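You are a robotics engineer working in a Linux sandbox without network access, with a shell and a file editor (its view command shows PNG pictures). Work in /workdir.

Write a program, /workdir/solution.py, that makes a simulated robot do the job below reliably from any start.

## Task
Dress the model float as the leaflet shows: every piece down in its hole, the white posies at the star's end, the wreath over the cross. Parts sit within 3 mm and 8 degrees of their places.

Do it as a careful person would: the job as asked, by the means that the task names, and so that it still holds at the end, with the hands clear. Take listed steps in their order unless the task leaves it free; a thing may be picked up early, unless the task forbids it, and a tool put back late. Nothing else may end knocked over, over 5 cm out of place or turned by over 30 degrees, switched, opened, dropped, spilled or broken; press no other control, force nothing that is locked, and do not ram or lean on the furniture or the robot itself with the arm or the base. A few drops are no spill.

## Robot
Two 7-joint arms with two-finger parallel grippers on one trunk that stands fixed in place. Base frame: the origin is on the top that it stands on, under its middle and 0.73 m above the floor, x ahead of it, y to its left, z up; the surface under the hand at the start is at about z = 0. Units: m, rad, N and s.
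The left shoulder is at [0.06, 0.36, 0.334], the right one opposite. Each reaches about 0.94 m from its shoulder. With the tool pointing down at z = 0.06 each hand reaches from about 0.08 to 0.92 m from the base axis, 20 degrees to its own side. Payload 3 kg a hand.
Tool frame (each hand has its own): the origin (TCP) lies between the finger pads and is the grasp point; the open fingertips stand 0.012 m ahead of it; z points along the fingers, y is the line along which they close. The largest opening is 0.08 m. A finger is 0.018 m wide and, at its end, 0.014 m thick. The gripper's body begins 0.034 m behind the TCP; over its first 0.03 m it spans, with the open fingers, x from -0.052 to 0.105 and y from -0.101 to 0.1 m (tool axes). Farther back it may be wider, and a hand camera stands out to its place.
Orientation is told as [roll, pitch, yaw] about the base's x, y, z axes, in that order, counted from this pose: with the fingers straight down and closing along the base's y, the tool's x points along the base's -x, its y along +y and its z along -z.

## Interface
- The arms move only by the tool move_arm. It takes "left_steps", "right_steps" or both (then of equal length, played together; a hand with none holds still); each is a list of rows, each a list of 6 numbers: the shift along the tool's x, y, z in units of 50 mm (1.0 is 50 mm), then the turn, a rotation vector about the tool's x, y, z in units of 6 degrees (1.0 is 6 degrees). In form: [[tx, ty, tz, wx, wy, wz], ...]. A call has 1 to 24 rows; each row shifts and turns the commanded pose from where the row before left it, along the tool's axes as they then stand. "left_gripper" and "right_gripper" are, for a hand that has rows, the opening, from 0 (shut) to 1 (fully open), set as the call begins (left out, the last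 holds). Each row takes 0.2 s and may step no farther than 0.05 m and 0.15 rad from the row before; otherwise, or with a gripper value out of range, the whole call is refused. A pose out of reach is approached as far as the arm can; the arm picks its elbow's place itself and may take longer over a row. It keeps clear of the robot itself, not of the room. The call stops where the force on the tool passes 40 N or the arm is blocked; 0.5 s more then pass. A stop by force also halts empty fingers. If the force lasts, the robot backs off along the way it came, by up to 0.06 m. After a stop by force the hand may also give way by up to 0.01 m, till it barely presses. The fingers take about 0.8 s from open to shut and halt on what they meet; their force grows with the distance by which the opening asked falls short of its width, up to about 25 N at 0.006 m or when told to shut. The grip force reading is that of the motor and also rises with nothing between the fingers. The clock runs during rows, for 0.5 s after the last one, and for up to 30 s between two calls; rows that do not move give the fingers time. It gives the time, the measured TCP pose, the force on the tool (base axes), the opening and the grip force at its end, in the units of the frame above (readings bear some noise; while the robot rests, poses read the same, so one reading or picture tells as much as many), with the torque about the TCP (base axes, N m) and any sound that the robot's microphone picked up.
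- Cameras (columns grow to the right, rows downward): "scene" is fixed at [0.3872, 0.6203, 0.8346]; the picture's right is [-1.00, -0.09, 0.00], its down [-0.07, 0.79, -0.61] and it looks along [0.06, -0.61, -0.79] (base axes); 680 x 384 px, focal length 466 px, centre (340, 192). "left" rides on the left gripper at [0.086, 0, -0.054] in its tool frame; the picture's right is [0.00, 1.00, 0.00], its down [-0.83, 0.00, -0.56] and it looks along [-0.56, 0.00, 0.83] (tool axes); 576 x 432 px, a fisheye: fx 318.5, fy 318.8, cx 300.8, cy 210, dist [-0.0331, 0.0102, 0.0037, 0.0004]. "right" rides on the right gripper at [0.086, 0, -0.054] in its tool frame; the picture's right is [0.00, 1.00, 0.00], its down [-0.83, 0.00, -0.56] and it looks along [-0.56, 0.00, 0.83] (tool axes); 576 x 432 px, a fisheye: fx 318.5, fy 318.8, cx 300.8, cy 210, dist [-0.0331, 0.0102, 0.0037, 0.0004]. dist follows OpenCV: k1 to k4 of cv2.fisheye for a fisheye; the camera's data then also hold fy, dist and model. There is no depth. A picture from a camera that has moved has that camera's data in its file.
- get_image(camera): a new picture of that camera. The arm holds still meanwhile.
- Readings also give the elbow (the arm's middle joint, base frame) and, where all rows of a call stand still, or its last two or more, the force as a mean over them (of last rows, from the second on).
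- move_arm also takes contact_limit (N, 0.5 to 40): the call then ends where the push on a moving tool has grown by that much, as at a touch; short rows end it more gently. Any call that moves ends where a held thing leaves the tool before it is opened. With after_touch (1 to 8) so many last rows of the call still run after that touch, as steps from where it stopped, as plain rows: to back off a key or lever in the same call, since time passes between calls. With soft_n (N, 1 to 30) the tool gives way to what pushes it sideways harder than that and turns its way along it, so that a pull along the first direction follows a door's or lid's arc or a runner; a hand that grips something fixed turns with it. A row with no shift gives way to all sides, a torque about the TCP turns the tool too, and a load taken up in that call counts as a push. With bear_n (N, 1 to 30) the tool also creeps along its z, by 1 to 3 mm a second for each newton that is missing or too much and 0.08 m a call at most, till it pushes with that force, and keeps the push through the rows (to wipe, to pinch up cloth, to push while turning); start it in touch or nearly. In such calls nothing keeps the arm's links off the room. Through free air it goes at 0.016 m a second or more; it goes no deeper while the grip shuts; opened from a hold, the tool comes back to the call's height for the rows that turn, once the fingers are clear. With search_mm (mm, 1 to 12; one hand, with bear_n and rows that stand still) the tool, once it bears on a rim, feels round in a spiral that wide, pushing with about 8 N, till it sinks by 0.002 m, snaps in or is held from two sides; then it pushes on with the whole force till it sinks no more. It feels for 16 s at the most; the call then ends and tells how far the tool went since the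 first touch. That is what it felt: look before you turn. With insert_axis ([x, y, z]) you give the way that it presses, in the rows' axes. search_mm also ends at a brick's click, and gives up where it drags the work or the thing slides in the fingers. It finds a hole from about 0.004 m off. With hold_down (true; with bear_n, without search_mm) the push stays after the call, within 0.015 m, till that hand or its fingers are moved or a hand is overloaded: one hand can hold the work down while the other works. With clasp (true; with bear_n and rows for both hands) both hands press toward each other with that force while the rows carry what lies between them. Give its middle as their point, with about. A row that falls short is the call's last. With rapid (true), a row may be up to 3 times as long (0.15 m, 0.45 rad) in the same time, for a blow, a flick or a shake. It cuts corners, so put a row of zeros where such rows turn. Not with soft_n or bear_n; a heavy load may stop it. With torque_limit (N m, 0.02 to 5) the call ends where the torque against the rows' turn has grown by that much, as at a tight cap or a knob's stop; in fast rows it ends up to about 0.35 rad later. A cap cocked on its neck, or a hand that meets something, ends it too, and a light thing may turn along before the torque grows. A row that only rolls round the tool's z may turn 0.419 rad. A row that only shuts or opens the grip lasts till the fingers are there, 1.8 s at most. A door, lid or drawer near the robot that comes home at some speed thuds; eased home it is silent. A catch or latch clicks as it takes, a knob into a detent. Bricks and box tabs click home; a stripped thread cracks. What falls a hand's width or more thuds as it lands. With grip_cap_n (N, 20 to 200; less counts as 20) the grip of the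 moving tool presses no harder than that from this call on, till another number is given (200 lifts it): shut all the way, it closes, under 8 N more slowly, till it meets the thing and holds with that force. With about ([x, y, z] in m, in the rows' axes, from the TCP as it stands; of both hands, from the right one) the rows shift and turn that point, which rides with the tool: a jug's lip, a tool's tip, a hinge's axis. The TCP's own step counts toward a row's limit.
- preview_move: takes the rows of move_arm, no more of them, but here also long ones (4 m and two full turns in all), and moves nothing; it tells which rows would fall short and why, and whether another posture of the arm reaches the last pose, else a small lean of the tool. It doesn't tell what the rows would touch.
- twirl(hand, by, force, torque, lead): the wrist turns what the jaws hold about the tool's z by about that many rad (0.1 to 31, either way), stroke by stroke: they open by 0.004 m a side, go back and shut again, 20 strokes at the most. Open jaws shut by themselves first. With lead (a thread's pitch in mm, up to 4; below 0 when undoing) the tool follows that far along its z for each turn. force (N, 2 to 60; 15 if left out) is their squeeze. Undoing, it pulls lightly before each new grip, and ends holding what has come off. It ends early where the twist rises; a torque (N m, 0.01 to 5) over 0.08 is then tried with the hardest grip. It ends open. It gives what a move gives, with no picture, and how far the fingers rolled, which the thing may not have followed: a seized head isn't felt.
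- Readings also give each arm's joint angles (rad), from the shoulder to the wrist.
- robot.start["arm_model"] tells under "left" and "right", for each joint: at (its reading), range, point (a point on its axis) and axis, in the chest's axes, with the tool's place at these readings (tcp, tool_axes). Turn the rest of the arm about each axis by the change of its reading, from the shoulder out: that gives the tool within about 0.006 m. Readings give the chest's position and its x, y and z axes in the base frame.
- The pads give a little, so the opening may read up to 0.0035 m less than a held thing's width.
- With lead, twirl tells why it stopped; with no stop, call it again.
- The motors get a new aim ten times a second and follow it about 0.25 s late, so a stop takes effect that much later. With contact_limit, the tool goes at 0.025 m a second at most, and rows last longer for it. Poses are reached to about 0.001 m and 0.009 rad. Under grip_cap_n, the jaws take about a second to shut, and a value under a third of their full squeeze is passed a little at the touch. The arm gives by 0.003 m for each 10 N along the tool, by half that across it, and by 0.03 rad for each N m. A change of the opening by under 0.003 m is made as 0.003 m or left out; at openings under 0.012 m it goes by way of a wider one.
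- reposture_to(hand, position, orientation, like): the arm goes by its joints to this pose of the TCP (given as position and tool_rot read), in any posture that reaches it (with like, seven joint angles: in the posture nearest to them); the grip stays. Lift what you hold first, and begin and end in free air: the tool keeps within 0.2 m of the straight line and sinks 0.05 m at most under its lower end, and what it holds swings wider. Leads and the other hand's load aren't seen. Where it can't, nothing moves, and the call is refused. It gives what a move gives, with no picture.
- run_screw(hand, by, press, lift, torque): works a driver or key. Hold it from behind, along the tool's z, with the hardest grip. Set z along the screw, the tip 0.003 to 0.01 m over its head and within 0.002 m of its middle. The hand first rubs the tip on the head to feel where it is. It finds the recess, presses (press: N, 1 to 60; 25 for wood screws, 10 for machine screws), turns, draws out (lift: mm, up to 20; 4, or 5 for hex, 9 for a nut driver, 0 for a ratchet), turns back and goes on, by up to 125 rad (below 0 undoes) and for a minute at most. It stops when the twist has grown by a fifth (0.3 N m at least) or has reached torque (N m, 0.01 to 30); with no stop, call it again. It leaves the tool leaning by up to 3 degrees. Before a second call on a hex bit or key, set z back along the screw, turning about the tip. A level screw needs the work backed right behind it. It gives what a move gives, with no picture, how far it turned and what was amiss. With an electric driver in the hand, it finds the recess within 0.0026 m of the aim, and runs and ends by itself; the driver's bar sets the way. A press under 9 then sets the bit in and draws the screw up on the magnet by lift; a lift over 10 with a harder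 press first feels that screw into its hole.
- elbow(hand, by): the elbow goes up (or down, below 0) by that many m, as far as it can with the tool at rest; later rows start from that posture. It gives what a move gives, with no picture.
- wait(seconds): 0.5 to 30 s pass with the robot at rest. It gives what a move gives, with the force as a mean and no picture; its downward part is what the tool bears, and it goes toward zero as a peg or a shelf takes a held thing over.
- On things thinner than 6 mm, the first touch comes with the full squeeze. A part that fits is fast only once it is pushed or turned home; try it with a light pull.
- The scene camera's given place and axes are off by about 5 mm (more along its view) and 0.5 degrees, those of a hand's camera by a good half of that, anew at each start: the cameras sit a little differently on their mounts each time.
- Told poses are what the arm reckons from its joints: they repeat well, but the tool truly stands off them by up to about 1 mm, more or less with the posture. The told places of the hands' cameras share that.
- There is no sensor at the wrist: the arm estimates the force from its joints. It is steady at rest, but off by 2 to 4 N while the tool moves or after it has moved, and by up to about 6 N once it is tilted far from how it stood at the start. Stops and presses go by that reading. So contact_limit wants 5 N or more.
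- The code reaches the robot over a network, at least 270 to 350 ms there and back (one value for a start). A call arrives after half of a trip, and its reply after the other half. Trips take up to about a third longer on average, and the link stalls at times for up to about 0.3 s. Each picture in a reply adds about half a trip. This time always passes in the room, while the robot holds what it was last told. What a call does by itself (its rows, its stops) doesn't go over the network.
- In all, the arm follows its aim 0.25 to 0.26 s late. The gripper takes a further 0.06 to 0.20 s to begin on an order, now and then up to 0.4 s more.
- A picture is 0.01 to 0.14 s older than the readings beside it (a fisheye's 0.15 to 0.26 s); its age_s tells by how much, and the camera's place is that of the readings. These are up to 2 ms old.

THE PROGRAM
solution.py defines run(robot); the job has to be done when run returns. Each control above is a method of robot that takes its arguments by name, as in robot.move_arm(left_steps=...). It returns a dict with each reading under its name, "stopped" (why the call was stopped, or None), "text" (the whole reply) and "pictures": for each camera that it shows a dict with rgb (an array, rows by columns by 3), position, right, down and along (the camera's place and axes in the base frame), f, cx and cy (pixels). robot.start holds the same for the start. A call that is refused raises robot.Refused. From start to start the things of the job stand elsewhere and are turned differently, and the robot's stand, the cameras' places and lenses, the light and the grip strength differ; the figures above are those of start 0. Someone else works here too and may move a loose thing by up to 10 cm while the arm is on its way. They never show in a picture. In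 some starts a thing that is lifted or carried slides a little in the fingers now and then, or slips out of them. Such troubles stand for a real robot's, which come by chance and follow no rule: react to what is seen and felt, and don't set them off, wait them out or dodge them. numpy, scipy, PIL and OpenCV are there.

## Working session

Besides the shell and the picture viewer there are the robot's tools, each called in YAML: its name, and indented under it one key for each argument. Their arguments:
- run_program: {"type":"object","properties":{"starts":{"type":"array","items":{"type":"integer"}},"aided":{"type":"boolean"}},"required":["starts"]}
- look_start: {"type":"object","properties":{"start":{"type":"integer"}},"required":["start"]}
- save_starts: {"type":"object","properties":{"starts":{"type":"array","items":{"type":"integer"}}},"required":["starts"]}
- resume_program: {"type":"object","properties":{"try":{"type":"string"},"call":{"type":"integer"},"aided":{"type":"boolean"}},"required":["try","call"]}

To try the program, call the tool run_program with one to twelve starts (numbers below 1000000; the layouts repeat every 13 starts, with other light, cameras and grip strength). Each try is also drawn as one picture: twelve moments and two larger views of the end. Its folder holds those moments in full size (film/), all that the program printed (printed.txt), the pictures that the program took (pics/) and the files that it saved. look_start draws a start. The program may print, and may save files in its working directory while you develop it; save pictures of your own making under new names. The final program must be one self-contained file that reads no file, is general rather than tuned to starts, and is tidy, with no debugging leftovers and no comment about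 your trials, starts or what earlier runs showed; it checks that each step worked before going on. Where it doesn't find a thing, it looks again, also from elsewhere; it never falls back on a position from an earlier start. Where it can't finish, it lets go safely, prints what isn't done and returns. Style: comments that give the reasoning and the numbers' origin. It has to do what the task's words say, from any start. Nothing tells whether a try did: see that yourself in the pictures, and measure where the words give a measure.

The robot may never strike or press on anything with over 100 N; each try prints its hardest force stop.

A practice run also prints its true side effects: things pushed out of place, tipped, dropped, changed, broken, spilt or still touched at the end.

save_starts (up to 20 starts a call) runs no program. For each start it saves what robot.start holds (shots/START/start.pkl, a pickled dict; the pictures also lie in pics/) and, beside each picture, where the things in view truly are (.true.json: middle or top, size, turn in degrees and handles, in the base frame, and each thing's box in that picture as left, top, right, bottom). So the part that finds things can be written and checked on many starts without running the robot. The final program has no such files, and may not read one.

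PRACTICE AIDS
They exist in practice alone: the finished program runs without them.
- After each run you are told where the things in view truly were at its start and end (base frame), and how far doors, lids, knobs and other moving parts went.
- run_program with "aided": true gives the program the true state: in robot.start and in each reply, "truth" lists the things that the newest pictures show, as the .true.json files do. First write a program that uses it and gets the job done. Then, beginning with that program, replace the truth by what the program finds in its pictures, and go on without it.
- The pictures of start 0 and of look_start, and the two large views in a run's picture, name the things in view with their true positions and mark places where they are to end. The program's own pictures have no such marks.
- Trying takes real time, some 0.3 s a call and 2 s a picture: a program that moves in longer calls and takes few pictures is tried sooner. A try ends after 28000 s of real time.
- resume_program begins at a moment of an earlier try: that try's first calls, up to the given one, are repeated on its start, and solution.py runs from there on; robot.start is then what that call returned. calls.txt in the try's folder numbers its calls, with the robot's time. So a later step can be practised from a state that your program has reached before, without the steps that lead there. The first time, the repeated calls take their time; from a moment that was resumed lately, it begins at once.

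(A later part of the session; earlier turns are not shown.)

```bash
cd /workdir && cat src/47_finding.py src/48_scene.py
```

```text
# ---------------------------------------------------------------- finding things by colour and shape

TINT_LOW, TINT_STEP, TINT_COUNT = np.array([-0.2, -1.8, -2.6]), np.array([0.015, 0.025, 0.2]), (114, 96, 18)
HALF_SIZE = np.stack(np.meshgrid(np.arange(288), np.arange(216)), -1).reshape(-1, 2) * 2.0


def likelihoods():
    """For each material and each tint, the logarithm of that tint's likelihood."""
    tint = np.indices(TINT_COUNT, np.float32).reshape(3, -1).T * np.float32(TINT_STEP) + np.float32(TINT_LOW)
    table = {}
    for name, (*mean, s_red, s_blue, s_light, red_blue, red_light, blue_light) in COLOURS.items():
        red, blue, light = (tint - np.float32(mean)).T
        far = (((red - red_blue * blue - red_light * light) / s_red) ** 2
               + ((blue - blue_light * light) / s_blue) ** 2 + (light / s_light) ** 2)
        # Student's t with 6 degrees of freedom: its tails take in glints and deep shade.
        table[name] = 0.07 / (s_red * s_blue * s_light) * (1 + far / 6) ** -4.5
    table["anything"] = np.mean(list(table.values()), axis=0)
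    table["skirt"] = np.maximum(table["skirt"], table["band"] / 2)  # it has a gilt fringe
    table["walnut"] = np.maximum(table["walnut"], table["hole"])  # in shade it is black
    for metal in ("gold", "silver"):
        table[metal] = np.maximum(table[metal], 5 * (tint[:, 2] > 0.35))  # glints
    table["paper"] = table["robot"] = np.maximum(table["white"], table["anything"])
    # The floor of 0.05 lets a pixel that fits nothing, as on an edge, count for nothing.
    return np.log(np.array([table[name] for name in MATERIAL]) + 0.05).astype(np.float32)


LIKELIHOOD = likelihoods()


def tints(view, white):
    light = np.log(view.smooth[::2, ::2].reshape(-1, 3) * (150 / white) + 8)  # the 8 tames the grain in the dark
    return np.stack([light[:, 0] - light[:, 1], light[:, 2] - light[:, 1], light.mean(1) - np.log(158)], 1)


def table_colour(views):
    """The table is the least red of the large surfaces; its colour takes the camera's cast out."""
    rgb = np.vstack([view.smooth[::6, ::6].reshape(-1, 3) for view in views])
    rgb = rgb[rgb.min(1) > 40]
    hue = np.log(rgb[:, [0, 2]] / rgb[:, [1]])
    alike = hue[:, 0] < np.percentile(hue[:, 0], 15)
    for _ in range(3):
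        alike = np.linalg.norm(hue - np.median(hue[alike], axis=0), axis=1) < 0.04
    return np.exp(np.insert(np.median(hue[alike], axis=0), 1, 0)) * np.median(rgb[alike, 1])


class Backdrop:
    """A view at half size, with how far off and how likely each pixel is by the things known so far."""

    def __init__(self, view, table=None, things=()):
        self.view, self.rays = view, view.rays(HALF_SIZE).astype(np.float32)
        steps = np.clip((tints(view, view.white) - TINT_LOW) / TINT_STEP + 0.5, 0, np.array(TINT_COUNT) - 1)
        self.tint = np.ravel_multi_index(steps.astype(int).T, TINT_COUNT).astype(np.int32)
        self.depth = view.eye[2] / np.maximum(-self.rays[:, 2], 0.05)
        self.known = LIKELIHOOD[MATERIAL["anything"], self.tint]
        if table is not None:
            on_table = table.holds(view.eye + self.rays * self.depth[:, None], 0.015)
            beyond = np.max([LIKELIHOOD[MATERIAL[name], self.tint] for name in ("table", "floor", "robot")], axis=0)
            self.known = np.where(on_table, LIKELIHOOD[MATERIAL["table"], self.tint], beyond)
        self.depth = np.minimum(self.depth, view.behind_hand(self.rays, 1.5 * MM))
        self.depth[np.linalg.norm(HALF_SIZE - view.middle, axis=1) > 325] = 0  # outside the lens's circle
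        for thing in [*view.robot_parts, *things]:
            self.paint(thing)

    def paint(self, thing):
        depth, material = thing.model.cast(thing.T, self.view.eye, self.rays)
        front = depth < self.depth
        self.depth[front], self.known[front] = depth[front], LIKELIHOOD[material[front], self.tint[front]]

    def with_things(self, things):
        more = copy.copy(self)
        more.depth, more.known = self.depth.copy(), self.known.copy()
        for thing in things:
            more.paint(thing)
        return more

    def gain(self, x, y, z, materials, behind):
        """For points in the camera's axes: by how much their materials explain the picture better, and if they show."""
        column, row = (np.rint(v / 2).astype(np.int32) for v in self.view.image_of(x, y, z))
        pixel = np.clip(row, 0, 215) * 288 + np.clip(column, 0, 287)
        shows = (pixel == row * 288 + column) & (column < 288) & (np.sqrt(x * x + y * y + z * z) < self.depth[pixel] + behind)
        return np.clip(LIKELIHOOD[materials, self.tint[pixel]] - self.known[pixel], -3, 3) * shows, shows

    def gain_at(self, points, materials, behind):
        return self.gain(*carry(inv(self.view.camera), points).T, materials, behind)

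    def likelihood_at(self, points, material):
        """How much more the points that show look like this material than like a hole."""
        return np.sum(self.gain_at(points, MATERIAL[material], 3 * MM)[0] - self.gain_at(points, MATERIAL["hole"], 3 * MM)[0])


def judge(backdrops, model, poses, every=1):
    """For each pose: the gain summed over the solid angle that shows, its mean, and how many whole views that is."""
    total, area, views = np.zeros((3, len(poses)))
    for backdrop in backdrops:
        T = (inv(backdrop.view.camera) @ poses).astype(np.float32)
        shown = model.shown[((spot(inv(T), (0, 0, 0)) - model.centre) @ SIDES.T).argmax(1), ::every]
        points = T[:, :3, :3] @ model.skin[::every].T.astype(np.float32) + T[:, :3, 3:]
        gain, shows = backdrop.gain(*np.swapaxes(points, 0, 1), model.skin_materials[::every], 3 * MM)
        shown = shown / (points * points).sum(1)
        total += (gain * shown).sum(1)
        area += (shows * shown).sum(1)
        views += (shows * shown).sum(1) / shown.sum(1)
    return total, total / np.maximum(area, 1e-9), views


def distinct(poses, totals, count, turns):
    """The best of the poses that differ by 40 degrees or 4 cm, for a thing that has so many like turns about its axis."""
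    chosen, totals = [], totals.copy()
    while len(chosen) < count and np.isfinite(totals).any():
        chosen.append(poses[totals.argmax()])
        change = inv(chosen[-1]) @ poses
        spin = np.angle(np.exp(1j * turns * np.arctan2(change[:, 1, 0], change[:, 0, 0]))) / max(turns, 1)
        totals[(change[:, 2, 2] > np.cos(40 * DEG)) & (np.abs(spin) < 40 * DEG)
               & (np.linalg.norm(change[:, :3, 3], axis=1) < 0.04)] = -np.inf
    return np.array(chosen)


def climb(backdrops, model, poses, spreads, rounds, every=1):
    """Better each pose by ever smaller random changes (three shifts, three turns). Gives the poses and their totals."""
    for shrink in 0.72 ** np.arange(rounds):
        change = RANDOM.normal(size=(20, len(poses), 6)) * spreads * shrink
        change[0] = 0
        centres = spot(poses, model.centre)
        tries = pose(centres + change[..., :3], rot(change[..., 3:].reshape(-1, 3)).reshape(20, -1, 3, 3)) @ shifted(poses, -centres)
        totals = judge(backdrops, model, tries.reshape(-1, 4, 4), every)[0].reshape(20, -1)
        poses = tries[totals.argmax(0), np.arange(len(poses))]
    return poses, totals.max(0)


def facing(backdrops, point, count):
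    """The views that show a point largest."""
    seeing = [b for b in backdrops if b.view.inside(b.view.project(point), -20)]
    return sorted(seeing, key=lambda b: np.linalg.norm(b.view.eye - point))[:count]


class Table:
    """The table top's outline: the convex hull of the largest patch that has its colour in the views."""

    def __init__(self, backdrops):
        cells = np.moveaxis(np.mgrid[-0.3:1.1:0.01, -0.9:0.9:0.01, 0:1], 0, -1)[:, :, 0]
        gain = sum(b.gain_at(cells.reshape(-1, 3), MATERIAL["table"], MM)[0] for b in backdrops)
        green = cv2.morphologyEx((gain.reshape(cells.shape[:2]) > 1).astype(np.uint8), cv2.MORPH_OPEN, np.ones((2, 2)))
        _, patches, sizes, _ = cv2.connectedComponentsWithStats(cv2.dilate(green, np.ones((9, 9))))
        largest = (patches == 1 + sizes[1:, cv2.CC_STAT_AREA].argmax()) & (green > 0)
        self.sides = ConvexHull(cells[largest][:, :2]).equations

    def holds(self, points, margin=0.0):
        return (points[..., :2] @ self.sides[:, :2].T + self.sides[:, 2]).max(-1) < -margin


def find_fixture(backdrops, kind, model):
    """The best place for a large thing that stands flat on the table, anywhere in front of the robot."""
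    x, y, yaw = np.mgrid[0.1:0.85:0.05, -0.5:0.51:0.05, 0:360:24].reshape(3, -1)
    poses = pose(np.stack([x, y, 0 * x], 1), rot(np.outer(yaw * DEG, UP)))
    totals = np.concatenate([judge(backdrops, model, part, every=10)[0] for part in np.array_split(poses, 4)])
    for count, spread, every in ((16, 0.025, 8), (5, 0.025, 5), (2, 0.012, 2), (1, 0.005, 1)):
        poses, totals = climb(backdrops, model, distinct(poses, totals, count, 1), spread * np.array([1, 1, 0, 0, 0, 7]), 5, every)
    T = poses[totals.argmax()]
    return Thing(kind, model, T) if judge(backdrops, model, T[None])[1][0] > 1 else None


# The materials that give pieces away.
TELLTALES = {"red": ["mound"], "pink": ["pink posy"], "wax": ["taper"], "silver": ["lantern"], "amber": ["lantern"],
             "white": ["white posy", "cross"], "gold": ["candlestick", "knocker"], "yellow": ["wreath"]}


def unexplained(backdrops, material, allowed):
    """Places where the views agree on a material that the known things don't account for."""
    index, cell, points = MATERIAL[material], 6 * MM, [np.zeros((0, 3))]
    for b in backdrops:
        odd = (LIKELIHOOD[index, b.tint] - b.known > 2.5).astype(np.uint8).reshape(216, 288)
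        odd = np.flatnonzero(cv2.erode(odd, np.ones((2, 2))).ravel() * (b.depth > 0.1) * (b.rays[:, 2] < -0.3))
        odd = odd[::1 + len(odd) // 400]
        back = np.arange(0.004, 0.13, cell) / -b.rays[odd, 2:]
        points.append((b.view.eye + b.rays[odd, None] * (b.depth[odd, None] - back)[..., None]).reshape(-1, 3))
    cells = np.round(np.vstack(points) / cell)
    points = cells[np.unique(cells @ (1e8, 1e4, 1), return_index=True)[1]] * cell
    points = points[allowed(points)]
    gain, views = np.sum([b.gain_at(points, index, 0) for b in backdrops], axis=0)
    merit, seeds = gain / (views + 1), []
    while merit.max(initial=0) > 1.1 and len(seeds) < 8:
        seeds.append(points[merit.argmax()])
        merit[np.linalg.norm(points - seeds[-1], axis=1) < 0.025] = 0
    return seeds


def guesses_around(backdrops, kind, material, seed, level):
    """Good poses of a piece that have this material at the seed: at rest on the level under it, and of any turn."""
    model, n = MODELS[kind], 400
    skin = model.skin[model.skin_materials == MATERIAL[material]]
    anchors = pose(skin[RANDOM.integers(len(skin), size=n)])
    rests = model.rests[RANDOM.integers(0 if level > 0 else 1, len(model.rests), n)]
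    rests = pose(UP * level, rot(np.outer(RANDOM.uniform(-np.pi, np.pi, n), UP))) @ rests
    rests = shifted(rests, (seed - (rests @ anchors)[:, :3, 3]) * (1, 1, 0))
    free = pose(seed, Rotation.from_quat(RANDOM.normal(size=(n, 4))).as_matrix()) @ inv(anchors)
    guesses = []
    for poses, slack, count, rounds in ((rests, FLAT, 10 if TURNS[kind] else 4, 5), (free, FREE, 4, 8)):
        poses = distinct(poses, judge(backdrops, model, poses, every=2)[0], count, TURNS[kind])
        poses, totals = climb(backdrops, model, poses, slack * 1.5, rounds, every=2)
        guesses += [Thing(kind, model, T, slack) for T in distinct(poses, totals, count, TURNS[kind])]
    return guesses


# ---------------------------------------------------------------- what lies where

class Trouble(Exception):
    """A step didn't go as planned; the message says how."""


class Place:
    """Where a piece is to end, in the float's frame, its step in the leaflet, and the place that carries it."""

    def __init__(self, step, kind, xy, z, on=None):
        self.step, self.kind, self.T, self.on = step, kind, pose(np.array([*xy, z]) * MM), on


def leaflet_order():
    mound = Place(1, "mound", (0, 0), TIER)
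    sticks = [Place(2, "candlestick", xy, TIER) for xy in STICK_HOLES]
    cross = Place(6, "cross", (0, 0), TIER + 28.5, on=mound)
    return [mound, Place(1, "knocker", SLOT, DECK), *sticks,
            *(Place(3, "white posy" if y < 0 else "pink posy", (x, y), DECK) for x, y in POSY_HOLES),
            *(Place(4, "lantern", xy, DECK) for xy in LANTERN_HOLES),
            *(Place(5, "taper", xy, TIER + 40, on=stick) for xy, stick in zip(STICK_HOLES, sticks)),
            cross, Place(7, "wreath", (0, 0), TIER + 28.5 + 92, on=cross)]


PLACES = leaflet_order()
# How far a thing may be from where it was seen before: about the error of a view from far off.
SETTLED = np.array([2 * MM, 2 * MM, 1e-6, 1e-6, 1e-6, 1 * DEG])


def overlap(piece, thing):
    """How deep a piece, but for its pin, reaches into another thing."""
    body = piece.model.skin[piece.model.skin[:, 2] > 0]
    return -thing.model.distance(carry(inv(thing.T) @ piece.T, body)).min()


def sits_at(kind, T, goal, within):
    """Whether a piece at T is within so many metres and 6 degrees of the goal; the task allows 8."""
    miss = inv(turned_like(goal, T, TURNS[kind])) @ T
    return np.linalg.norm(miss[:3, 3]) < within and np.linalg.norm(turn_of(miss[:3, :3])) < 6 * DEG


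class Scene:
    """Everything on the table, as last seen. It begins with the table and the float."""

    def __init__(self, views, arms):
        self.arms, self.stand = arms, Thing("stand", STAND, np.eye(4))
        self.boards, self.leaflet, self.loose, self.seated = [], None, [], {}
        self.table = Table([Backdrop(view) for view in views])
        self.float = find_fixture([Backdrop(view, self.table, [self.stand]) for view in views[::2]], "float", FLOAT)
        if self.float is None:
            raise Trouble("the float isn't to be seen")

    @property
    def fixtures(self):
        return [thing for thing in (self.stand, self.float, self.leaflet, *self.boards) if thing]

    @property
    def things(self):
        return [*self.fixtures, *self.seated.values(), *self.loose]

    def but(self, thing):
        return [other for other in self.things if other is not thing]

    def around(self, thing, reach=0.12):
        """The other things that could hide a part of this one."""
        return [other for other in self.but(thing)
                if np.linalg.norm(other.centre - thing.centre) < other.model.radius + thing.model.radius + reach]

    def heights(self):
        return table_map(self.things)

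    def safe_heights(self):
        """The heights that hold even if a thing has been moved by 10 cm since it was seen."""
        return STAND_MAP.at_least(table_map(self.but(self.stand)).widened(0.1))

    def missing(self, kind):
        known = self.things + [arm.load for arm in self.arms if arm.load]
        return sum(place.kind == kind for place in PLACES) - sum(thing.kind == kind for thing in known)

    def goal(self, place):
        return self.float.T @ place.T

    def seat(self, place):
        """Note a place as filled. What carries it must be there, too."""
        self.seated[place] = Thing(place.kind, MODELS[place.kind], self.goal(place))
        if place.on:
            self.seat(place.on)

    def could_hold_piece(self, points):
        free = self.table.holds(points, 5 * MM) & (points[:, 2] > 0) & (points[:, 2] < TALLEST)
        for thing in self.fixtures:
            free &= thing.model.distance(carry(inv(thing.T), points)) > (0 if thing.kind in ("float", "board") else 0.012)
        return free

    def level(self, xy):
        """The height of the face under a place."""
        return max([0.0] + [thing.model.tops(thing.T, xy[None, :2])[0] for thing in (self.float, *self.boards)])

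    def fit(self, thing, views, **options):
        fit = Fit(thing.model, thing.T, views, thing.slack, others=self.around(thing), **options)
        thing.T, thing.support = fit.T, fit.support
        return fit

    def confirm(self, views):
        """Measure the float and the boards anew, as far as they show; what is stuck in them goes along."""
        for thing in (self.float, *self.boards):
            fit = Fit(thing.model, thing.T, views, SETTLED, others=self.around(thing), spreads=(5, 2.5, 1.2))
            if fit.count < 40:
                continue
            if fit.weakest < 0.3 or np.linalg.norm((fit.T - thing.T)[:3, 3]) > 8 * MM:
                raise Trouble(f"the {thing.kind} isn't where it was")
            for piece in (*self.seated.values(), *self.loose):
                if thing.model.distance(spot(inv(thing.T) @ piece.T, (0, 0, -5 * MM))) < 0 and piece.T[2, 2] > 0.99:
                    piece.T = fit.T @ inv(thing.T) @ piece.T
            thing.T = fit.T
        for place, piece in self.seated.items():
            piece.T = self.goal(place)

    def take_stock(self, views, earlier):
        """Find all the rest. From an earlier scene come the float's heading and the places that were filled."""
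        backdrops = [Backdrop(view, self.table, self.fixtures) for view in views]
        ends = [self.float.T, self.float.T @ flat_pose(0, 0, 0, np.pi)]
        if earlier:
            self.float.T = max(ends, key=lambda T: T[:3, 0] @ earlier.float.T[:3, 0])
        else:  # only the star's end has a slot; the other one is bare deck
            slot = np.array([(x, SLOT[1] + y, DECK) for x in (-6, -3, 0, 3, 6) for y in (-1.5, 1.5)]) * MM
            self.float.T = min(ends, key=lambda T: sum(b.likelihood_at(carry(T, slot), "deck") for b in backdrops))
        for _ in range(2):
            if board := find_fixture(backdrops, "board", BOARD):
                self.fit(board, views, spreads=(8, 6, 4, 2, 1))
                self.boards.append(board)
                for backdrop in backdrops:
                    backdrop.paint(board)
        self.leaflet = find_fixture(backdrops, "leaflet", LEAFLET)
        backdrops = [b.with_things([self.leaflet] if self.leaflet else []) for b in backdrops]
        self.keep_seated(earlier.seated if earlier else [], backdrops)
        backdrops = [b.with_things(self.seated.values()) for b in backdrops]
        self.find_pieces(backdrops, [Thing(p.kind, p.model, p.T, p.slack) for p in earlier.loose] if earlier else [])
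        return backdrops

    def keep_seated(self, places, backdrops):
        """Take these places as filled, but for those where the pictures clearly show no such piece."""
        pieces = {place: Thing(place.kind, MODELS[place.kind], self.goal(place)) for place in places}
        bare = [b.with_things(pieces.values()) for b in backdrops]
        for hidden, backdrop in zip(bare, backdrops):
            hidden.known = backdrop.known
        for place, piece in pieces.items():
            _, mean, views = np.ravel(judge(bare, piece.model, piece.T[None]))
            if mean > 0.5 or views < 1:
                self.seat(place)

    def possible(self, guess):
        """Whether a piece can lie so: over the table, resting on something, and not sunk in anything."""
        lowest, around = carry(guess.T, guess.model.corners)[:, 2].min(), self.around(guess, 0)
        deepest = max([overlap(guess, other) for other in around], default=-1)
        return (self.could_hold_piece(guess.centre[None])[0] and lowest > -6 * MM
                and (lowest < 6 * MM or deepest > -6 * MM) and deepest < 5 * MM)

    def rate(self, guess, backdrops):
        """How well a guess at a piece matches in colour and outline once it is fitted."""
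        self.fit(guess, [b.view for b in backdrops])
        total, mean, views = np.ravel(judge(backdrops, guess.model, guess.T[None]))
        # With three more freedoms a leaning pose always matches a little better.
        return (mean > 1 and views > 1.2 and self.possible(guess)) * total * guess.support * (1 if guess.slack is FLAT else 0.85)

    def find_pieces(self, backdrops, guesses=()):
        """Add the missing pieces that the views show: first the guesses and those in holes, then those anywhere."""
        guesses = [*guesses, *(Thing(p.kind, MODELS[p.kind], self.goal(p)) for p in PLACES if p not in self.seated)]
        for board, hole in itertools.product(self.boards, BOARD_HOLES):
            guesses += [Thing(kind, model, board.T @ pose(np.array([*hole, BOARD_TOP]) * MM)) for kind, model in MODELS.items()]
        self.accept([(guess, facing(backdrops, guess.centre, 5)) for guess in guesses], backdrops, 1.5, 0.5)
        for least in (1.7, 1.0):
            guesses = []
            for material, kinds in TELLTALES.items():
                kinds = [kind for kind in kinds if self.missing(kind) > 0]
                for seed in unexplained(backdrops, material, self.could_hold_piece) if kinds else []:
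                    seeing = facing(backdrops, seed, 5)
                    guesses += [(guess, seeing) for kind in kinds
                                for guess in guesses_around(seeing, kind, material, seed, self.level(seed)) if self.possible(guess)]
            self.accept(guesses, backdrops, least, 0.33)
        for piece, place in itertools.product(list(self.loose), PLACES):
            if piece.kind == place.kind and sits_at(place.kind, piece.T, self.goal(place), 4 * MM):
                self.loose.remove(piece)
                self.seat(place)

    def accept(self, guesses, backdrops, least_gain, least_support):
        """Take the clearest guess against its rivals, let it explain its pixels away, and go on with the next."""
        while guesses := self.ranked(guesses, least_gain):
            leader, seeing = guesses[0]
            rivals = [guess for guess, _ in guesses if np.linalg.norm(guess.centre - leader.centre) < 0.025]
            guesses = [pair for pair in guesses if pair[0] not in rivals]
            best, best_rate = None, 0
            for count, guess in enumerate(rivals[:30]):
                # A true pose has over 0.6 of its outline on edges as a rule; a false one that has the right colours, 0.4.
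                if count >= 4 and best and best.support > 0.6:
                    break
                rate = self.rate(guess, seeing)
                if rate > best_rate and guess.support > least_support:
                    best, best_rate = guess, rate
            if best:
                self.loose.append(best)
                for backdrop in backdrops:
                    backdrop.paint(best)

    def ranked(self, guesses, least):
        """The guesses that are still open and explain enough, the best first and each only once."""
        scored, kept = [], []
        for guess, seeing in guesses:
            if self.missing(guess.kind) > 0 and all(np.linalg.norm(guess.centre - p.centre) > 0.012 for p in self.loose):
                total, mean, _ = np.ravel(judge(seeing, guess.model, guess.T[None]))
                if mean > least:
                    scored.append((total / len(seeing) * (1 if guess.slack is FLAT else 0.8), guess, seeing))
        for _, guess, seeing in sorted(scored, key=lambda entry: -entry[0]):
            if not any(guess.kind == other.kind and guess.slack is other.slack and guess.T[:3, 2] @ other.T[:3, 2] > 0.97
                       and np.linalg.norm(guess.centre - other.centre) < 3 * MM
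                       and not (TURNS[guess.kind] and abs(guess.T[:3, 0] @ other.T[:3, 0]) < 0.97) for other, _ in kept):
                kept.append((guess, seeing))
        return kept
```

```bash
cd /workdir && cat src/50_arms.py src/60_plans.py
```

```text
# ---------------------------------------------------------------- arms

class Arm:
    """One arm with its hand and camera. Both arms share `readings`, the newest reply."""

    # An elbow-up posture with the wrist in the middle of its range, and how much each joint is drawn to it.
    REST = np.array([0, 0, 0, 2.1, 0, 1.1, -0.785])
    PULL = np.array([0.1, 0.2, 0.5, 0.2, 0.5, 0.3, 0.0])

    def __init__(self, robot, side, readings):
        self.robot, self.side, self.readings = robot, side, readings
        self.sign = 1 if side == "left" else -1
        model = robot.start["arm_model"][side]
        chest = pose(readings["chest position"], np.array(readings["chest axes"]).T)
        self.at, self.range = np.array(model["at"]), np.array(model["range"])
        self.points, self.axes = carry(chest, np.array(model["point"])), unit(np.array(model["axis"]) @ chest[:3, :3].T)
        self.tool_at = chest @ pose(model["tcp"], rot(turn_of(np.array(model["tool_axes"]).T)))
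        self.aim = self.tool      # rows count from the commanded pose, not from the measured one
        self.mount = np.eye(4)    # the error of the camera's told place
        self.calibrated = False
        self.white = np.ones(3)   # the table's colour in this camera
        self.load = None          # the piece in the fingers
        self.other = None

    def reading(self, name):
        return np.array(self.readings[f"{self.side}_{name}"])

    @property
    def tool(self):
        return pose(self.reading("position"), Rotation.from_euler("xyz", self.reading("tool_rot")).as_matrix() @ FINGERS_DOWN)

    @property
    def joints(self):
        return self.reading("joint angles")

    @property
    def width(self):
        return float(self.reading("width"))

    def forward(self, q):
        """For n postures: the tool's poses, and the points and directions of the joints' axes."""
        R, t, points, axes = np.eye(3), np.zeros((len(q), 3)), [], []
        for point, axis, change in zip(self.points, self.axes, (q - self.at).T[:, :, None, None]):
            points.append(R @ point + t)
            axes.append(R @ axis + 0 * t)
            cross = np.cross(np.eye(3), axis)
            R = R @ (np.eye(3) + np.sin(change) * cross + (1 - np.cos(change)) * (cross @ cross))
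            t = points[-1] - R @ point
        return pose(t, R) @ self.tool_at, np.stack(points, 1), np.stack(axes, 1)

    def solve(self, tools, near=None, rounds=30):
        """Postures for these tool poses, and how far each stays from a joint's end (below 0: out of reach)."""
        if near is None:
            q = np.tile(self.REST, (len(tools), 1))
            out = spot(tools, (0, 0, -0.2)) - self.points[0]
            q[:, 0] = np.arctan2(out[:, 1], out[:, 0]) * np.sign(self.axes[0, 2])
            q[:, 6] += self.twist(self.forward(q)[0], tools)
        else:
            q = np.array(np.broadcast_to(near, (len(tools), 7)))
        low, high = self.range[:, 0] + 0.05, self.range[:, 1] - 0.05
        for left in range(rounds, -1, -1):
            now, points, axes = self.forward(q)
            # A radian counts as 0.3 m; the damping keeps the steps small near a stretched or folded arm.
            miss = np.hstack([tools[:, :3, 3] - now[:, :3, 3], 0.3 * turn_of(tools[:, :3, :3] @ np.swapaxes(now[:, :3, :3], 1, 2))])
            if left == 0:
                break
            slopes = np.concatenate([np.cross(axes, now[:, None, :3, 3] - points), 0.3 * axes], 2)
            drift = (self.REST - q) * self.PULL * (0.3 if left > 6 else 0)
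            wanted = miss - np.einsum("nij,ni->nj", slopes, drift)
            step = drift + (slopes @ np.linalg.solve(np.swapaxes(slopes, 1, 2) @ slopes + 5e-4 * np.eye(6), wanted[..., None]))[..., 0]
            q = q + step / np.maximum(1, np.abs(step).max(1) / 0.4)[:, None]
            q[:, :6] = np.clip(q[:, :6], low[:6], high[:6])
        if near is None:
            q[:, 6] = (q[:, 6] - self.REST[6] + np.pi) % (2 * np.pi) - np.pi + self.REST[6]
        spare = np.minimum(q - self.range[:, 0], self.range[:, 1] - q).min(1)
        return q, np.where(np.linalg.norm(miss, axis=1) < 1.5 * MM, spare, -1.0)

    def twist(self, now, tools):
        """The last joint's turn that best brings the tool's x axis round to where it is wanted."""
        x = np.einsum("nij,ni->nj", swing(now[:, :3, 2], tools[:, :3, 2]) @ now[:, :3, :3], tools[:, :3, 0])
        return np.arctan2(x[:, 1], x[:, 0]) * np.sign(self.axes[6] @ self.tool_at[:3, 2])

    def balls(self, q):
        """Centres of balls, 0.075 m in radius, that cover the arm from its upper link to the wrist."""
        tools, points, _ = self.forward(q)
        chain = [points[:, 2], points[:, 3], points[:, 4], spot(tools, (0, 0, -0.22))]
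        return np.stack([a + (b - a) * share for a, b, count in zip(chain, chain[1:], (1, 7, 2))
                         for share in np.arange(count) / count], 1)

    def order(self, control, **arguments):
        try:
            self.readings.update(getattr(self.robot, control)(**arguments))
        except self.robot.Refused as refusal:
            raise Trouble(f"the {self.side} arm's order was refused: {refusal}")
        return self.readings["stopped"]

    def rows(self, goals, step):
        """Rows that lead the commanded pose through the goals, each with the pose that it ends at."""
        rows, at = [], self.aim
        for goal in goals:
            whole, start = inv(at) @ goal, at
            count = int(max(np.linalg.norm(whole[:3, 3]) / step, np.linalg.norm(turn_of(whole[:3, :3])) / 0.14)) + 1
            for k in range(1, count + 1):
                end = between(start, goal, k / count)
                change, at = inv(at) @ end, end
                rows.append((np.r_[change[:3, 3] / (50 * MM), turn_of(change[:3, :3]) / (6 * DEG)].tolist(), end))
        return rows

    def follow(self, goals, step=0.045, opening=None, **options):
        """Move straight from goal to goal. Gives why the arm was stopped, or None."""
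        rows = self.rows(goals, step)
        if opening is not None:
            options[self.side + "_gripper"] = float(np.clip(opening / OPEN, 0, 1))
        for first in range(0, len(rows), 24):
            part = rows[first:first + 24]
            stopped = self.order("move_arm", **{self.side + "_steps": [row for row, _ in part]}, **options)
            self.aim = part[-1][1]
            if stopped or not self.is_at(self.aim, 4 * MM):
                self.aim = self.tool
                return stopped or "it fell short of its aim"
        return None

    def is_at(self, goal, within):
        miss = inv(goal) @ self.tool
        return np.linalg.norm(miss[:3, 3]) < within and np.linalg.norm(turn_of(miss[:3, :3])) < within / 0.12

    def corrected(self, goal):
        """The aim that brings the tool to the goal, if it lags as it does now."""
        return goal @ inv(self.tool) @ self.aim

    def grip(self, opening):
        self.follow([self.aim], opening=opening)

    def feel_to(self, goals, step=0.02):
        """Move through the goals till the hand touches something. 6 N is just over the force reading's drift."""
        self.follow([self.corrected(goal) for goal in goals], step, contact_limit=6)
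        return self.is_at(goals[-1], 3 * MM)

    def feel_for_hole(self):
        """Bear on a rim and feel round it in a spiral, straight down whichever way the hand leans."""
        self.order("move_arm", **{self.side + "_steps": [[0] * 6] * 3}, bear_n=8, search_mm=4,
                   insert_axis=(-UP @ self.tool[:3, :3]).tolist())
        self.aim = self.tool

    def straighten(self):
        """Bring the elbow back to the posture that the plans count on; it drifts as the arm moves."""
        q = self.solve(self.aim[None])[0][0]
        if np.abs(q - self.joints).max() > 0.4:
            self.order("reposture_to", hand=self.side, position=self.aim[:3, 3].tolist(), like=q.tolist(),
                       orientation=Rotation.from_matrix(self.aim[:3, :3] @ FINGERS_DOWN).as_euler("xyz").tolist())

    def look(self):
        other_hand = Thing("hand", Model(gripper_solids(self.other.width), spacing=None), self.other.tool)
        picture = self.robot.get_image(camera=self.side)["pictures"][self.side]
        return View(picture, self.mount, self.white, self.tool, self.width, [other_hand])

    @property
    def held(self):
        """The load in the base frame."""
        return Thing(self.load.kind, self.load.model, self.tool @ self.load.T)

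# ---------------------------------------------------------------- paths

def arm_is_clear(arm, q, heights):
    """For n postures: whether the arm's links keep off the things on the table and the trunk's post."""
    return heights.room(arm.balls(q), 0.07).min(1) > 0.06


def gap_between(arm, q, other_q):
    """For n postures of both arms: the least distance between them, roughly."""
    tools, others = arm.forward(q)[0], arm.other.forward(other_q)[0]
    mine, theirs = arm.balls(q), arm.other.balls(other_q)
    gaps = [np.linalg.norm(mine[:, :, None] - theirs[:, None], axis=-1).min((1, 2)) - 0.15,
            OPEN_HAND.distance(carry(inv(others), mine)).min(1) - 0.075,
            OPEN_HAND.distance(carry(inv(tools), theirs)).min(1) - 0.075,
            OPEN_HAND.distance(carry(inv(others) @ tools, ROUGH_HAND[::3])).min(1)]
    return np.min(gaps, axis=0)


def bulk(load):
    """Points on the hand and on what it holds, in the tool frame."""
    return ROUGH_HAND if load is None else np.vstack([ROUGH_HAND, carry(load.T, load.model.cloud[::5])])


def find_path(arm, goal, heights):
    """Tool poses that lead to the goal: straight up, across at the lowest safe height, straight down.

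    The way across is that of the joints turning evenly, so the arm can follow it.
    """
    start, points = arm.aim, bulk(arm.load)
    levels = min(start[2, 3], goal[2, 3]) + np.array([0, 0.03, 0.06, 0.1, 0.14, 0.18, 0.23, 0.28, 0.34])
    ups, downs = (shifted(T, np.outer(np.maximum(levels - T[2, 3], 0), UP)) for T in (start, goal))
    q_ups, spare_up = arm.solve(ups, near=arm.joints, rounds=6)
    q_downs, spare_down = arm.solve(downs, near=arm.solve(goal[None])[0], rounds=12)
    for bend in (0, 1):
        for k in np.flatnonzero((spare_up > 0) & (spare_down > 0)):
            # If the even way is barred, try one that swings out through the arm's home.
            middle = (q_ups[k] + q_downs[k]) / 2
            middle[:6] += bend * (arm.solve(home(arm)[None])[0][0] - middle)[:6]
            count = int(np.abs(q_ups[k] - middle).max() / 0.1) + 2
            q = np.vstack([np.linspace(q_ups[k], middle, count), np.linspace(middle, q_downs[k], count)[1:]])
            tools = arm.forward(q)[0]
            if (heights.room(carry(tools, points), 0.025).min() > 0.015 and arm_is_clear(arm, q, heights).all()
                    and gap_between(arm, q, arm.other.joints[None]).min() > 0.02):
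                return [ups[k], *tools[1:-1], downs[k], goal]
    return None


def home(arm):
    """Where an arm waits: high on its own side, out of the other's way."""
    return pose((0.4, 0.52 * arm.sign, 0.38), FINGERS_DOWN)


def reachable(arm, tools, heights):
    """How far the joints stay from their ends, at the poses and 8 cm above them; below 0 where the arm can't be."""
    q, spare = arm.solve(tools)
    spare = np.minimum(spare, arm.solve(raised(tools, 0.08), q, 8)[1])
    apart = gap_between(arm, q, arm.other.solve(home(arm.other)[None])[0]) > 0.03
    return np.where(arm_is_clear(arm, q, heights) & apart, spare, -1.0), q


def heading_of(tool):
    """The way that the hand's camera faces."""
    return np.arctan2(-tool[0, 1], tool[1, 1])


def viewpoint(arm, target, heading, lean, distance, heights, scenery=None):
    """A tool pose from which the camera looks at the target, as near to the wish as the arm and the things allow."""
    turn, tilt = np.mgrid[-np.pi:np.pi:24j, -0.3:0.3:3j].reshape(2, -1)
    turn -= turn[np.abs(turn).argmin()]
    looking_down = np.array([[0, 1, 0], [1, 0, 0], [0, 0, -1]])
    axes = rot(np.outer(heading + turn, UP)) @ rot(np.outer(lean + tilt, (0, -1, 0))) @ looking_down
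    reach = np.full(len(turn), float(distance))
    for _ in range(4):
        tools = pose(target - axes[:, :, 2] * reach[:, None], axes) @ inv(CAMERA)
        short = 0.017 - heights.room(carry(tools, bulk(arm.load)), 0.025).min(1)
        reach += np.clip(short + MM, 0, 0.2) / -axes[:, 2, 2]
    spare, q = reachable(arm, tools, heights)
    merit = -np.abs(turn) - np.abs(tilt) - 8 * reach + 2 * np.minimum(spare, 0.4)
    if scenery:
        sight = target - axes[:, None, :, 2] * np.arange(0.05, 0.25, 0.01)[:, None]
        merit -= 3 * (scenery.room(sight, 0).min(1) < 0)
    good = (spare > 0.12) & (short < 0)
    if not good.any():
        raise Trouble(f"the {arm.side} camera can't be brought over that spot")
    return tools[np.argmax(np.where(good, merit, -np.inf))]


def clear_above(tool, load, heights, least):
    """The pose raised by so much at least, and till the hand and its load are over all that is near."""
    return raised(tool, max(least, 0.017 - heights.room(carry(tool, bulk(load)), 0.025).min()))


# ---------------------------------------------------------------- grips

FINGER_GAP = 3.5 * MM  # on each side of a piece; its place is known to a millimetre or so


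class Site:
    """A place for the pads: the TCP's height on the piece's axis, the width there, and the way the fingers close.

    `across` is "x" or "y" of the piece, "round" for any way round the axis, or "z" for end to end.
    """

    def __init__(self, role, height, width, across):
        self.role, self.height, self.width, self.across = role, height * MM, width * MM, across
        self.opening = min(self.width + 2 * FINGER_GAP, OPEN)


# A piece can be pushed home by its "head". From its "foot" the other hand can take its head.
# Held by any other site, it can at least be laid down where there is more room.
SITES = {
    "mound": [Site("head", 14, 54, "round")],
    "knocker": [Site("head", 23, 12, "y"), Site("foot", -2, 42, "x"), Site("other", 8.5, 41, "z")],
    "candlestick": [Site("head", 31, 18, "round"), Site("foot", 1.5, 23.5, "round"), Site("other", 14, 52, "z")],
    "white posy": [Site("head", 45, 29, "round"), Site("foot", 17, 22.5, "round"), Site("other", 24, 72, "z")],
    "lantern": [Site("head", 50, 28, "round"), Site("foot", 23, 24, "round"), Site("foot", 1.5, 23.5, "round")],
    "taper": [Site("head", 34, 12, "round"), Site("foot", 0, 12, "round")],
    "cross": [Site("head", 106, 13, "x"), Site("head", 100, 12, "y"), Site("foot", 15, 12, "x")],
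    "wreath": [Site("head", 14, 40, "round")],
}
SITES["pink posy"] = SITES["white posy"]


def grips_at(kind, site, turn_step, pitches):
    """Tool poses in the piece's frame. At pitch 0 the fingers point along the axis, from the head to the pin."""
    if site.across == "z":
        frames = [rot(UP * a) @ rot((s * np.pi / 2, 0, 0)) for a in np.arange(0, 360, turn_step) * DEG for s in (-1, 1)]
        pitches = [0]
    else:
        turns = {"round": np.arange(0, 360, turn_step), "y": (0, 180), "x": (90, 270)}[site.across]
        frames = [rot(UP * a * DEG) @ FINGERS_DOWN for a in turns]
    pitched = pose((0, 0, site.height), np.array(frames)[None] @ rot(np.outer(pitches, (0, DEG, 0)))[:, None])
    # The piece must not touch the palm, nor the fingers while they stand open.
    hand = Model(gripper_solids(site.opening), spacing=None)
    fits = hand.distance(carry(inv(pitched[:, 0]), MODELS[kind].cloud)).min(1) > 1.5 * MM
    return pitched[fits].reshape(-1, 4, 4)


def ahead(T, by):
    """The pose moved along the fingers."""
    return T @ pose(np.multiply.outer(by, UP))


def plan_handover(giver, load, heights):
    """Poses for both hands at which the other one can take the load by its head."""
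    taker = giver.other
    site = SITES[load.kind][0]
    grips = load.T @ grips_at(load.kind, site, 15, [0, -12, 12])
    hand = Model(gripper_solids(load.opening), spacing=None)
    points = np.vstack([fingers(site.opening)[::4], BODY[::4]])
    gaps = np.min([hand.distance(carry(ahead(grips, -back), points)).min(1) for back in (0, 0.03, 0.06)], axis=0)
    grips = grips[gaps >= min(gaps.max(), 6 * MM) - 0.1 * MM]
    if gaps.max() < 3 * MM:
        return []
    # Draw places between the arms, with the piece's head leaning to the taker.
    n = 500
    lean = rot(UP * (taker.sign * np.pi / 2 + RANDOM.uniform(-1.6, 1.6, (n, 1)))) @ rot(np.outer(RANDOM.uniform(0, 1, n), (0, 1, 0)))
    pieces = pose(RANDOM.uniform((0.36, -0.1, 0.2), (0.56, 0.1, 0.36), (n, 3)), lean @ rot(UP * RANDOM.uniform(-np.pi, np.pi, (n, 1))))
    gives = pieces @ inv(load.T)
    gives = gives[(gives[:, 2, 2] < 0) & (gives[:, 1, 2] * taker.sign > 0.2)]
    gives = np.repeat(gives, 4, axis=0)
    takes = gives @ grips[RANDOM.integers(len(grips), size=len(gives))]
    low = np.minimum(heights.room(carry(gives, bulk(load)), 0.025).min(1), heights.room(carry(takes, ROUGH_HAND), 0.025).min(1))
    gives, takes = gives[low > 0.03], takes[low > 0.03]
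    (q_give, spare_give), (q_take, spare_take) = giver.solve(gives), taker.solve(takes)
    spare = np.min([spare_give, spare_take, giver.solve(ahead(gives, -0.08), q_give, 6)[1],
                    taker.solve(ahead(takes, -0.1), q_take, 6)[1]], axis=0)
    links = np.linalg.norm(giver.balls(q_give)[:, :, None] - taker.balls(q_take)[:, None], axis=-1).min((1, 2))
    good = (spare > 0.15) & (links > 0.22) & arm_is_clear(giver, q_give, heights) & arm_is_clear(taker, q_take, heights)
    strain = ((q_give - giver.REST) ** 2 + (q_take - taker.REST) ** 2) @ (giver.PULL + 0.03)
    merit = np.minimum(spare, 0.5) - 0.2 * strain - takes[:, 2, 3]
    return [(gives[k], takes[k]) for k in np.argsort(-merit) if good[k]][:6]


def plan_place(arm, load, goal, near, wide):
    """The best tool pose that puts the load at the goal or turned alike, or None. `near` is a fine map of that spot."""
    count = TURNS[load.kind] or 36
    tools = goal @ pose((0, 0, 0), rot(np.outer(np.arange(count) * 2 * np.pi / count, UP))) @ inv(load.T)
    if tools[0, 2, 2] > -np.cos(58 * DEG):
        return None
    margin = clearance(near, tools, load.opening)
    spare, q = reachable(arm, tools, wide)
    merit = 200 * np.minimum(margin, 6 * MM) + 2 * np.minimum(spare, 0.5) - 0.2 * np.abs(q[:, 6] - arm.joints[6])
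    good = (margin >= 2 * MM) & (spare > 0.12)
    return tools[np.argmax(np.where(good, merit, -np.inf))] if good.any() else None


class Load(Thing):
    """A piece in the fingers, posed in the tool frame: as it was gripped, and as it was last seen."""

    def __init__(self, piece, tool, site, opening):
        T = inv(tool) @ piece.T
        super().__init__(piece.kind, piece.model, shifted(T, -spot(T, UP * site.height) * (0, 1, 0)))  # the pads centre it
        self.gripped, self.opening = self.T, opening


class Pick:
    """A way to take a piece: with which arm, at which site and tool pose, and how good a way it is."""

    def __init__(self, piece, arm, site, tool, margin, merit):
        self.piece, self.arm, self.site, self.tool, self.margin, self.merit = piece, arm, site, tool, margin, merit
        self.opening = site.opening

    @property
    def load(self):
        return Load(self.piece, self.tool, self.site, self.opening)


PITCHES = {"head": [0] + [s * p for p in range(10, 51, 10) for s in (-1, 1)],
           "foot": [s * p for p in range(60, 136, 15) for s in (-1, 1)], "other": [0]}
RUN_IN = 0.025  # the last stretch to a piece goes along the fingers


def list_picks(piece, others, arms, wide):
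    """All ways to take the piece that keep clear of the others, the best first."""
    without, within = spot_map(others, piece.centre), Heights([piece], piece.centre, 0.1, MM)
    picks = []
    for rank, site in enumerate(SITES[piece.kind]):
        opening = site.opening
        tools = piece.T @ grips_at(piece.kind, site, 7.5, PITCHES[site.role])
        tools = tools[tools[:, 2, 2] < -np.cos(51 * DEG)]
        # A low piece is taken a little above its axis, so that the fingertips stay off what it lies on.
        short = 1.6 * MM - without.room(carry(tools, fingers(opening)[::3]), 0).min(1, initial=1)
        tools = ahead(tools, np.maximum(short, 0) / tools[:, 2, 2])[short < 6 * MM]
        margin = np.minimum(clearance(without, tools, opening), clearance(without, ahead(tools, -RUN_IN), opening))
        margin *= within.room(carry(ahead(tools, -RUN_IN), fingers(opening)[::3]), MM).min(1, initial=1) > 0
        tools, margin = tools[margin >= 2 * MM], margin[margin >= 2 * MM]
        # An upright hand is the easiest to place with, and its camera should look down rather than along.
        merit = (300 * np.minimum(margin, 4.5 * MM) + 50 * margin - 2.5 * angle(tools[:, :3, 2], -UP) + 0.5 * tools[:, 2, 0]
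                 - 0.3 * rank - {"head": 0, "foot": 3, "other": 6}[site.role])
        for arm in arms if len(tools) else []:
            spare, q = reachable(arm, tools, wide)
            ease = 2 * np.minimum(spare, 0.4) - 0.1 * np.abs(q[:, 6] - arm.joints[6]) + arm.sign * piece.centre[1]
            picks += [Pick(piece, arm, site, tools[k], margin[k], merit[k] + ease[k]) for k in np.flatnonzero(spare > 0.12)]
    return sorted(picks, key=lambda pick: -pick.merit)
```

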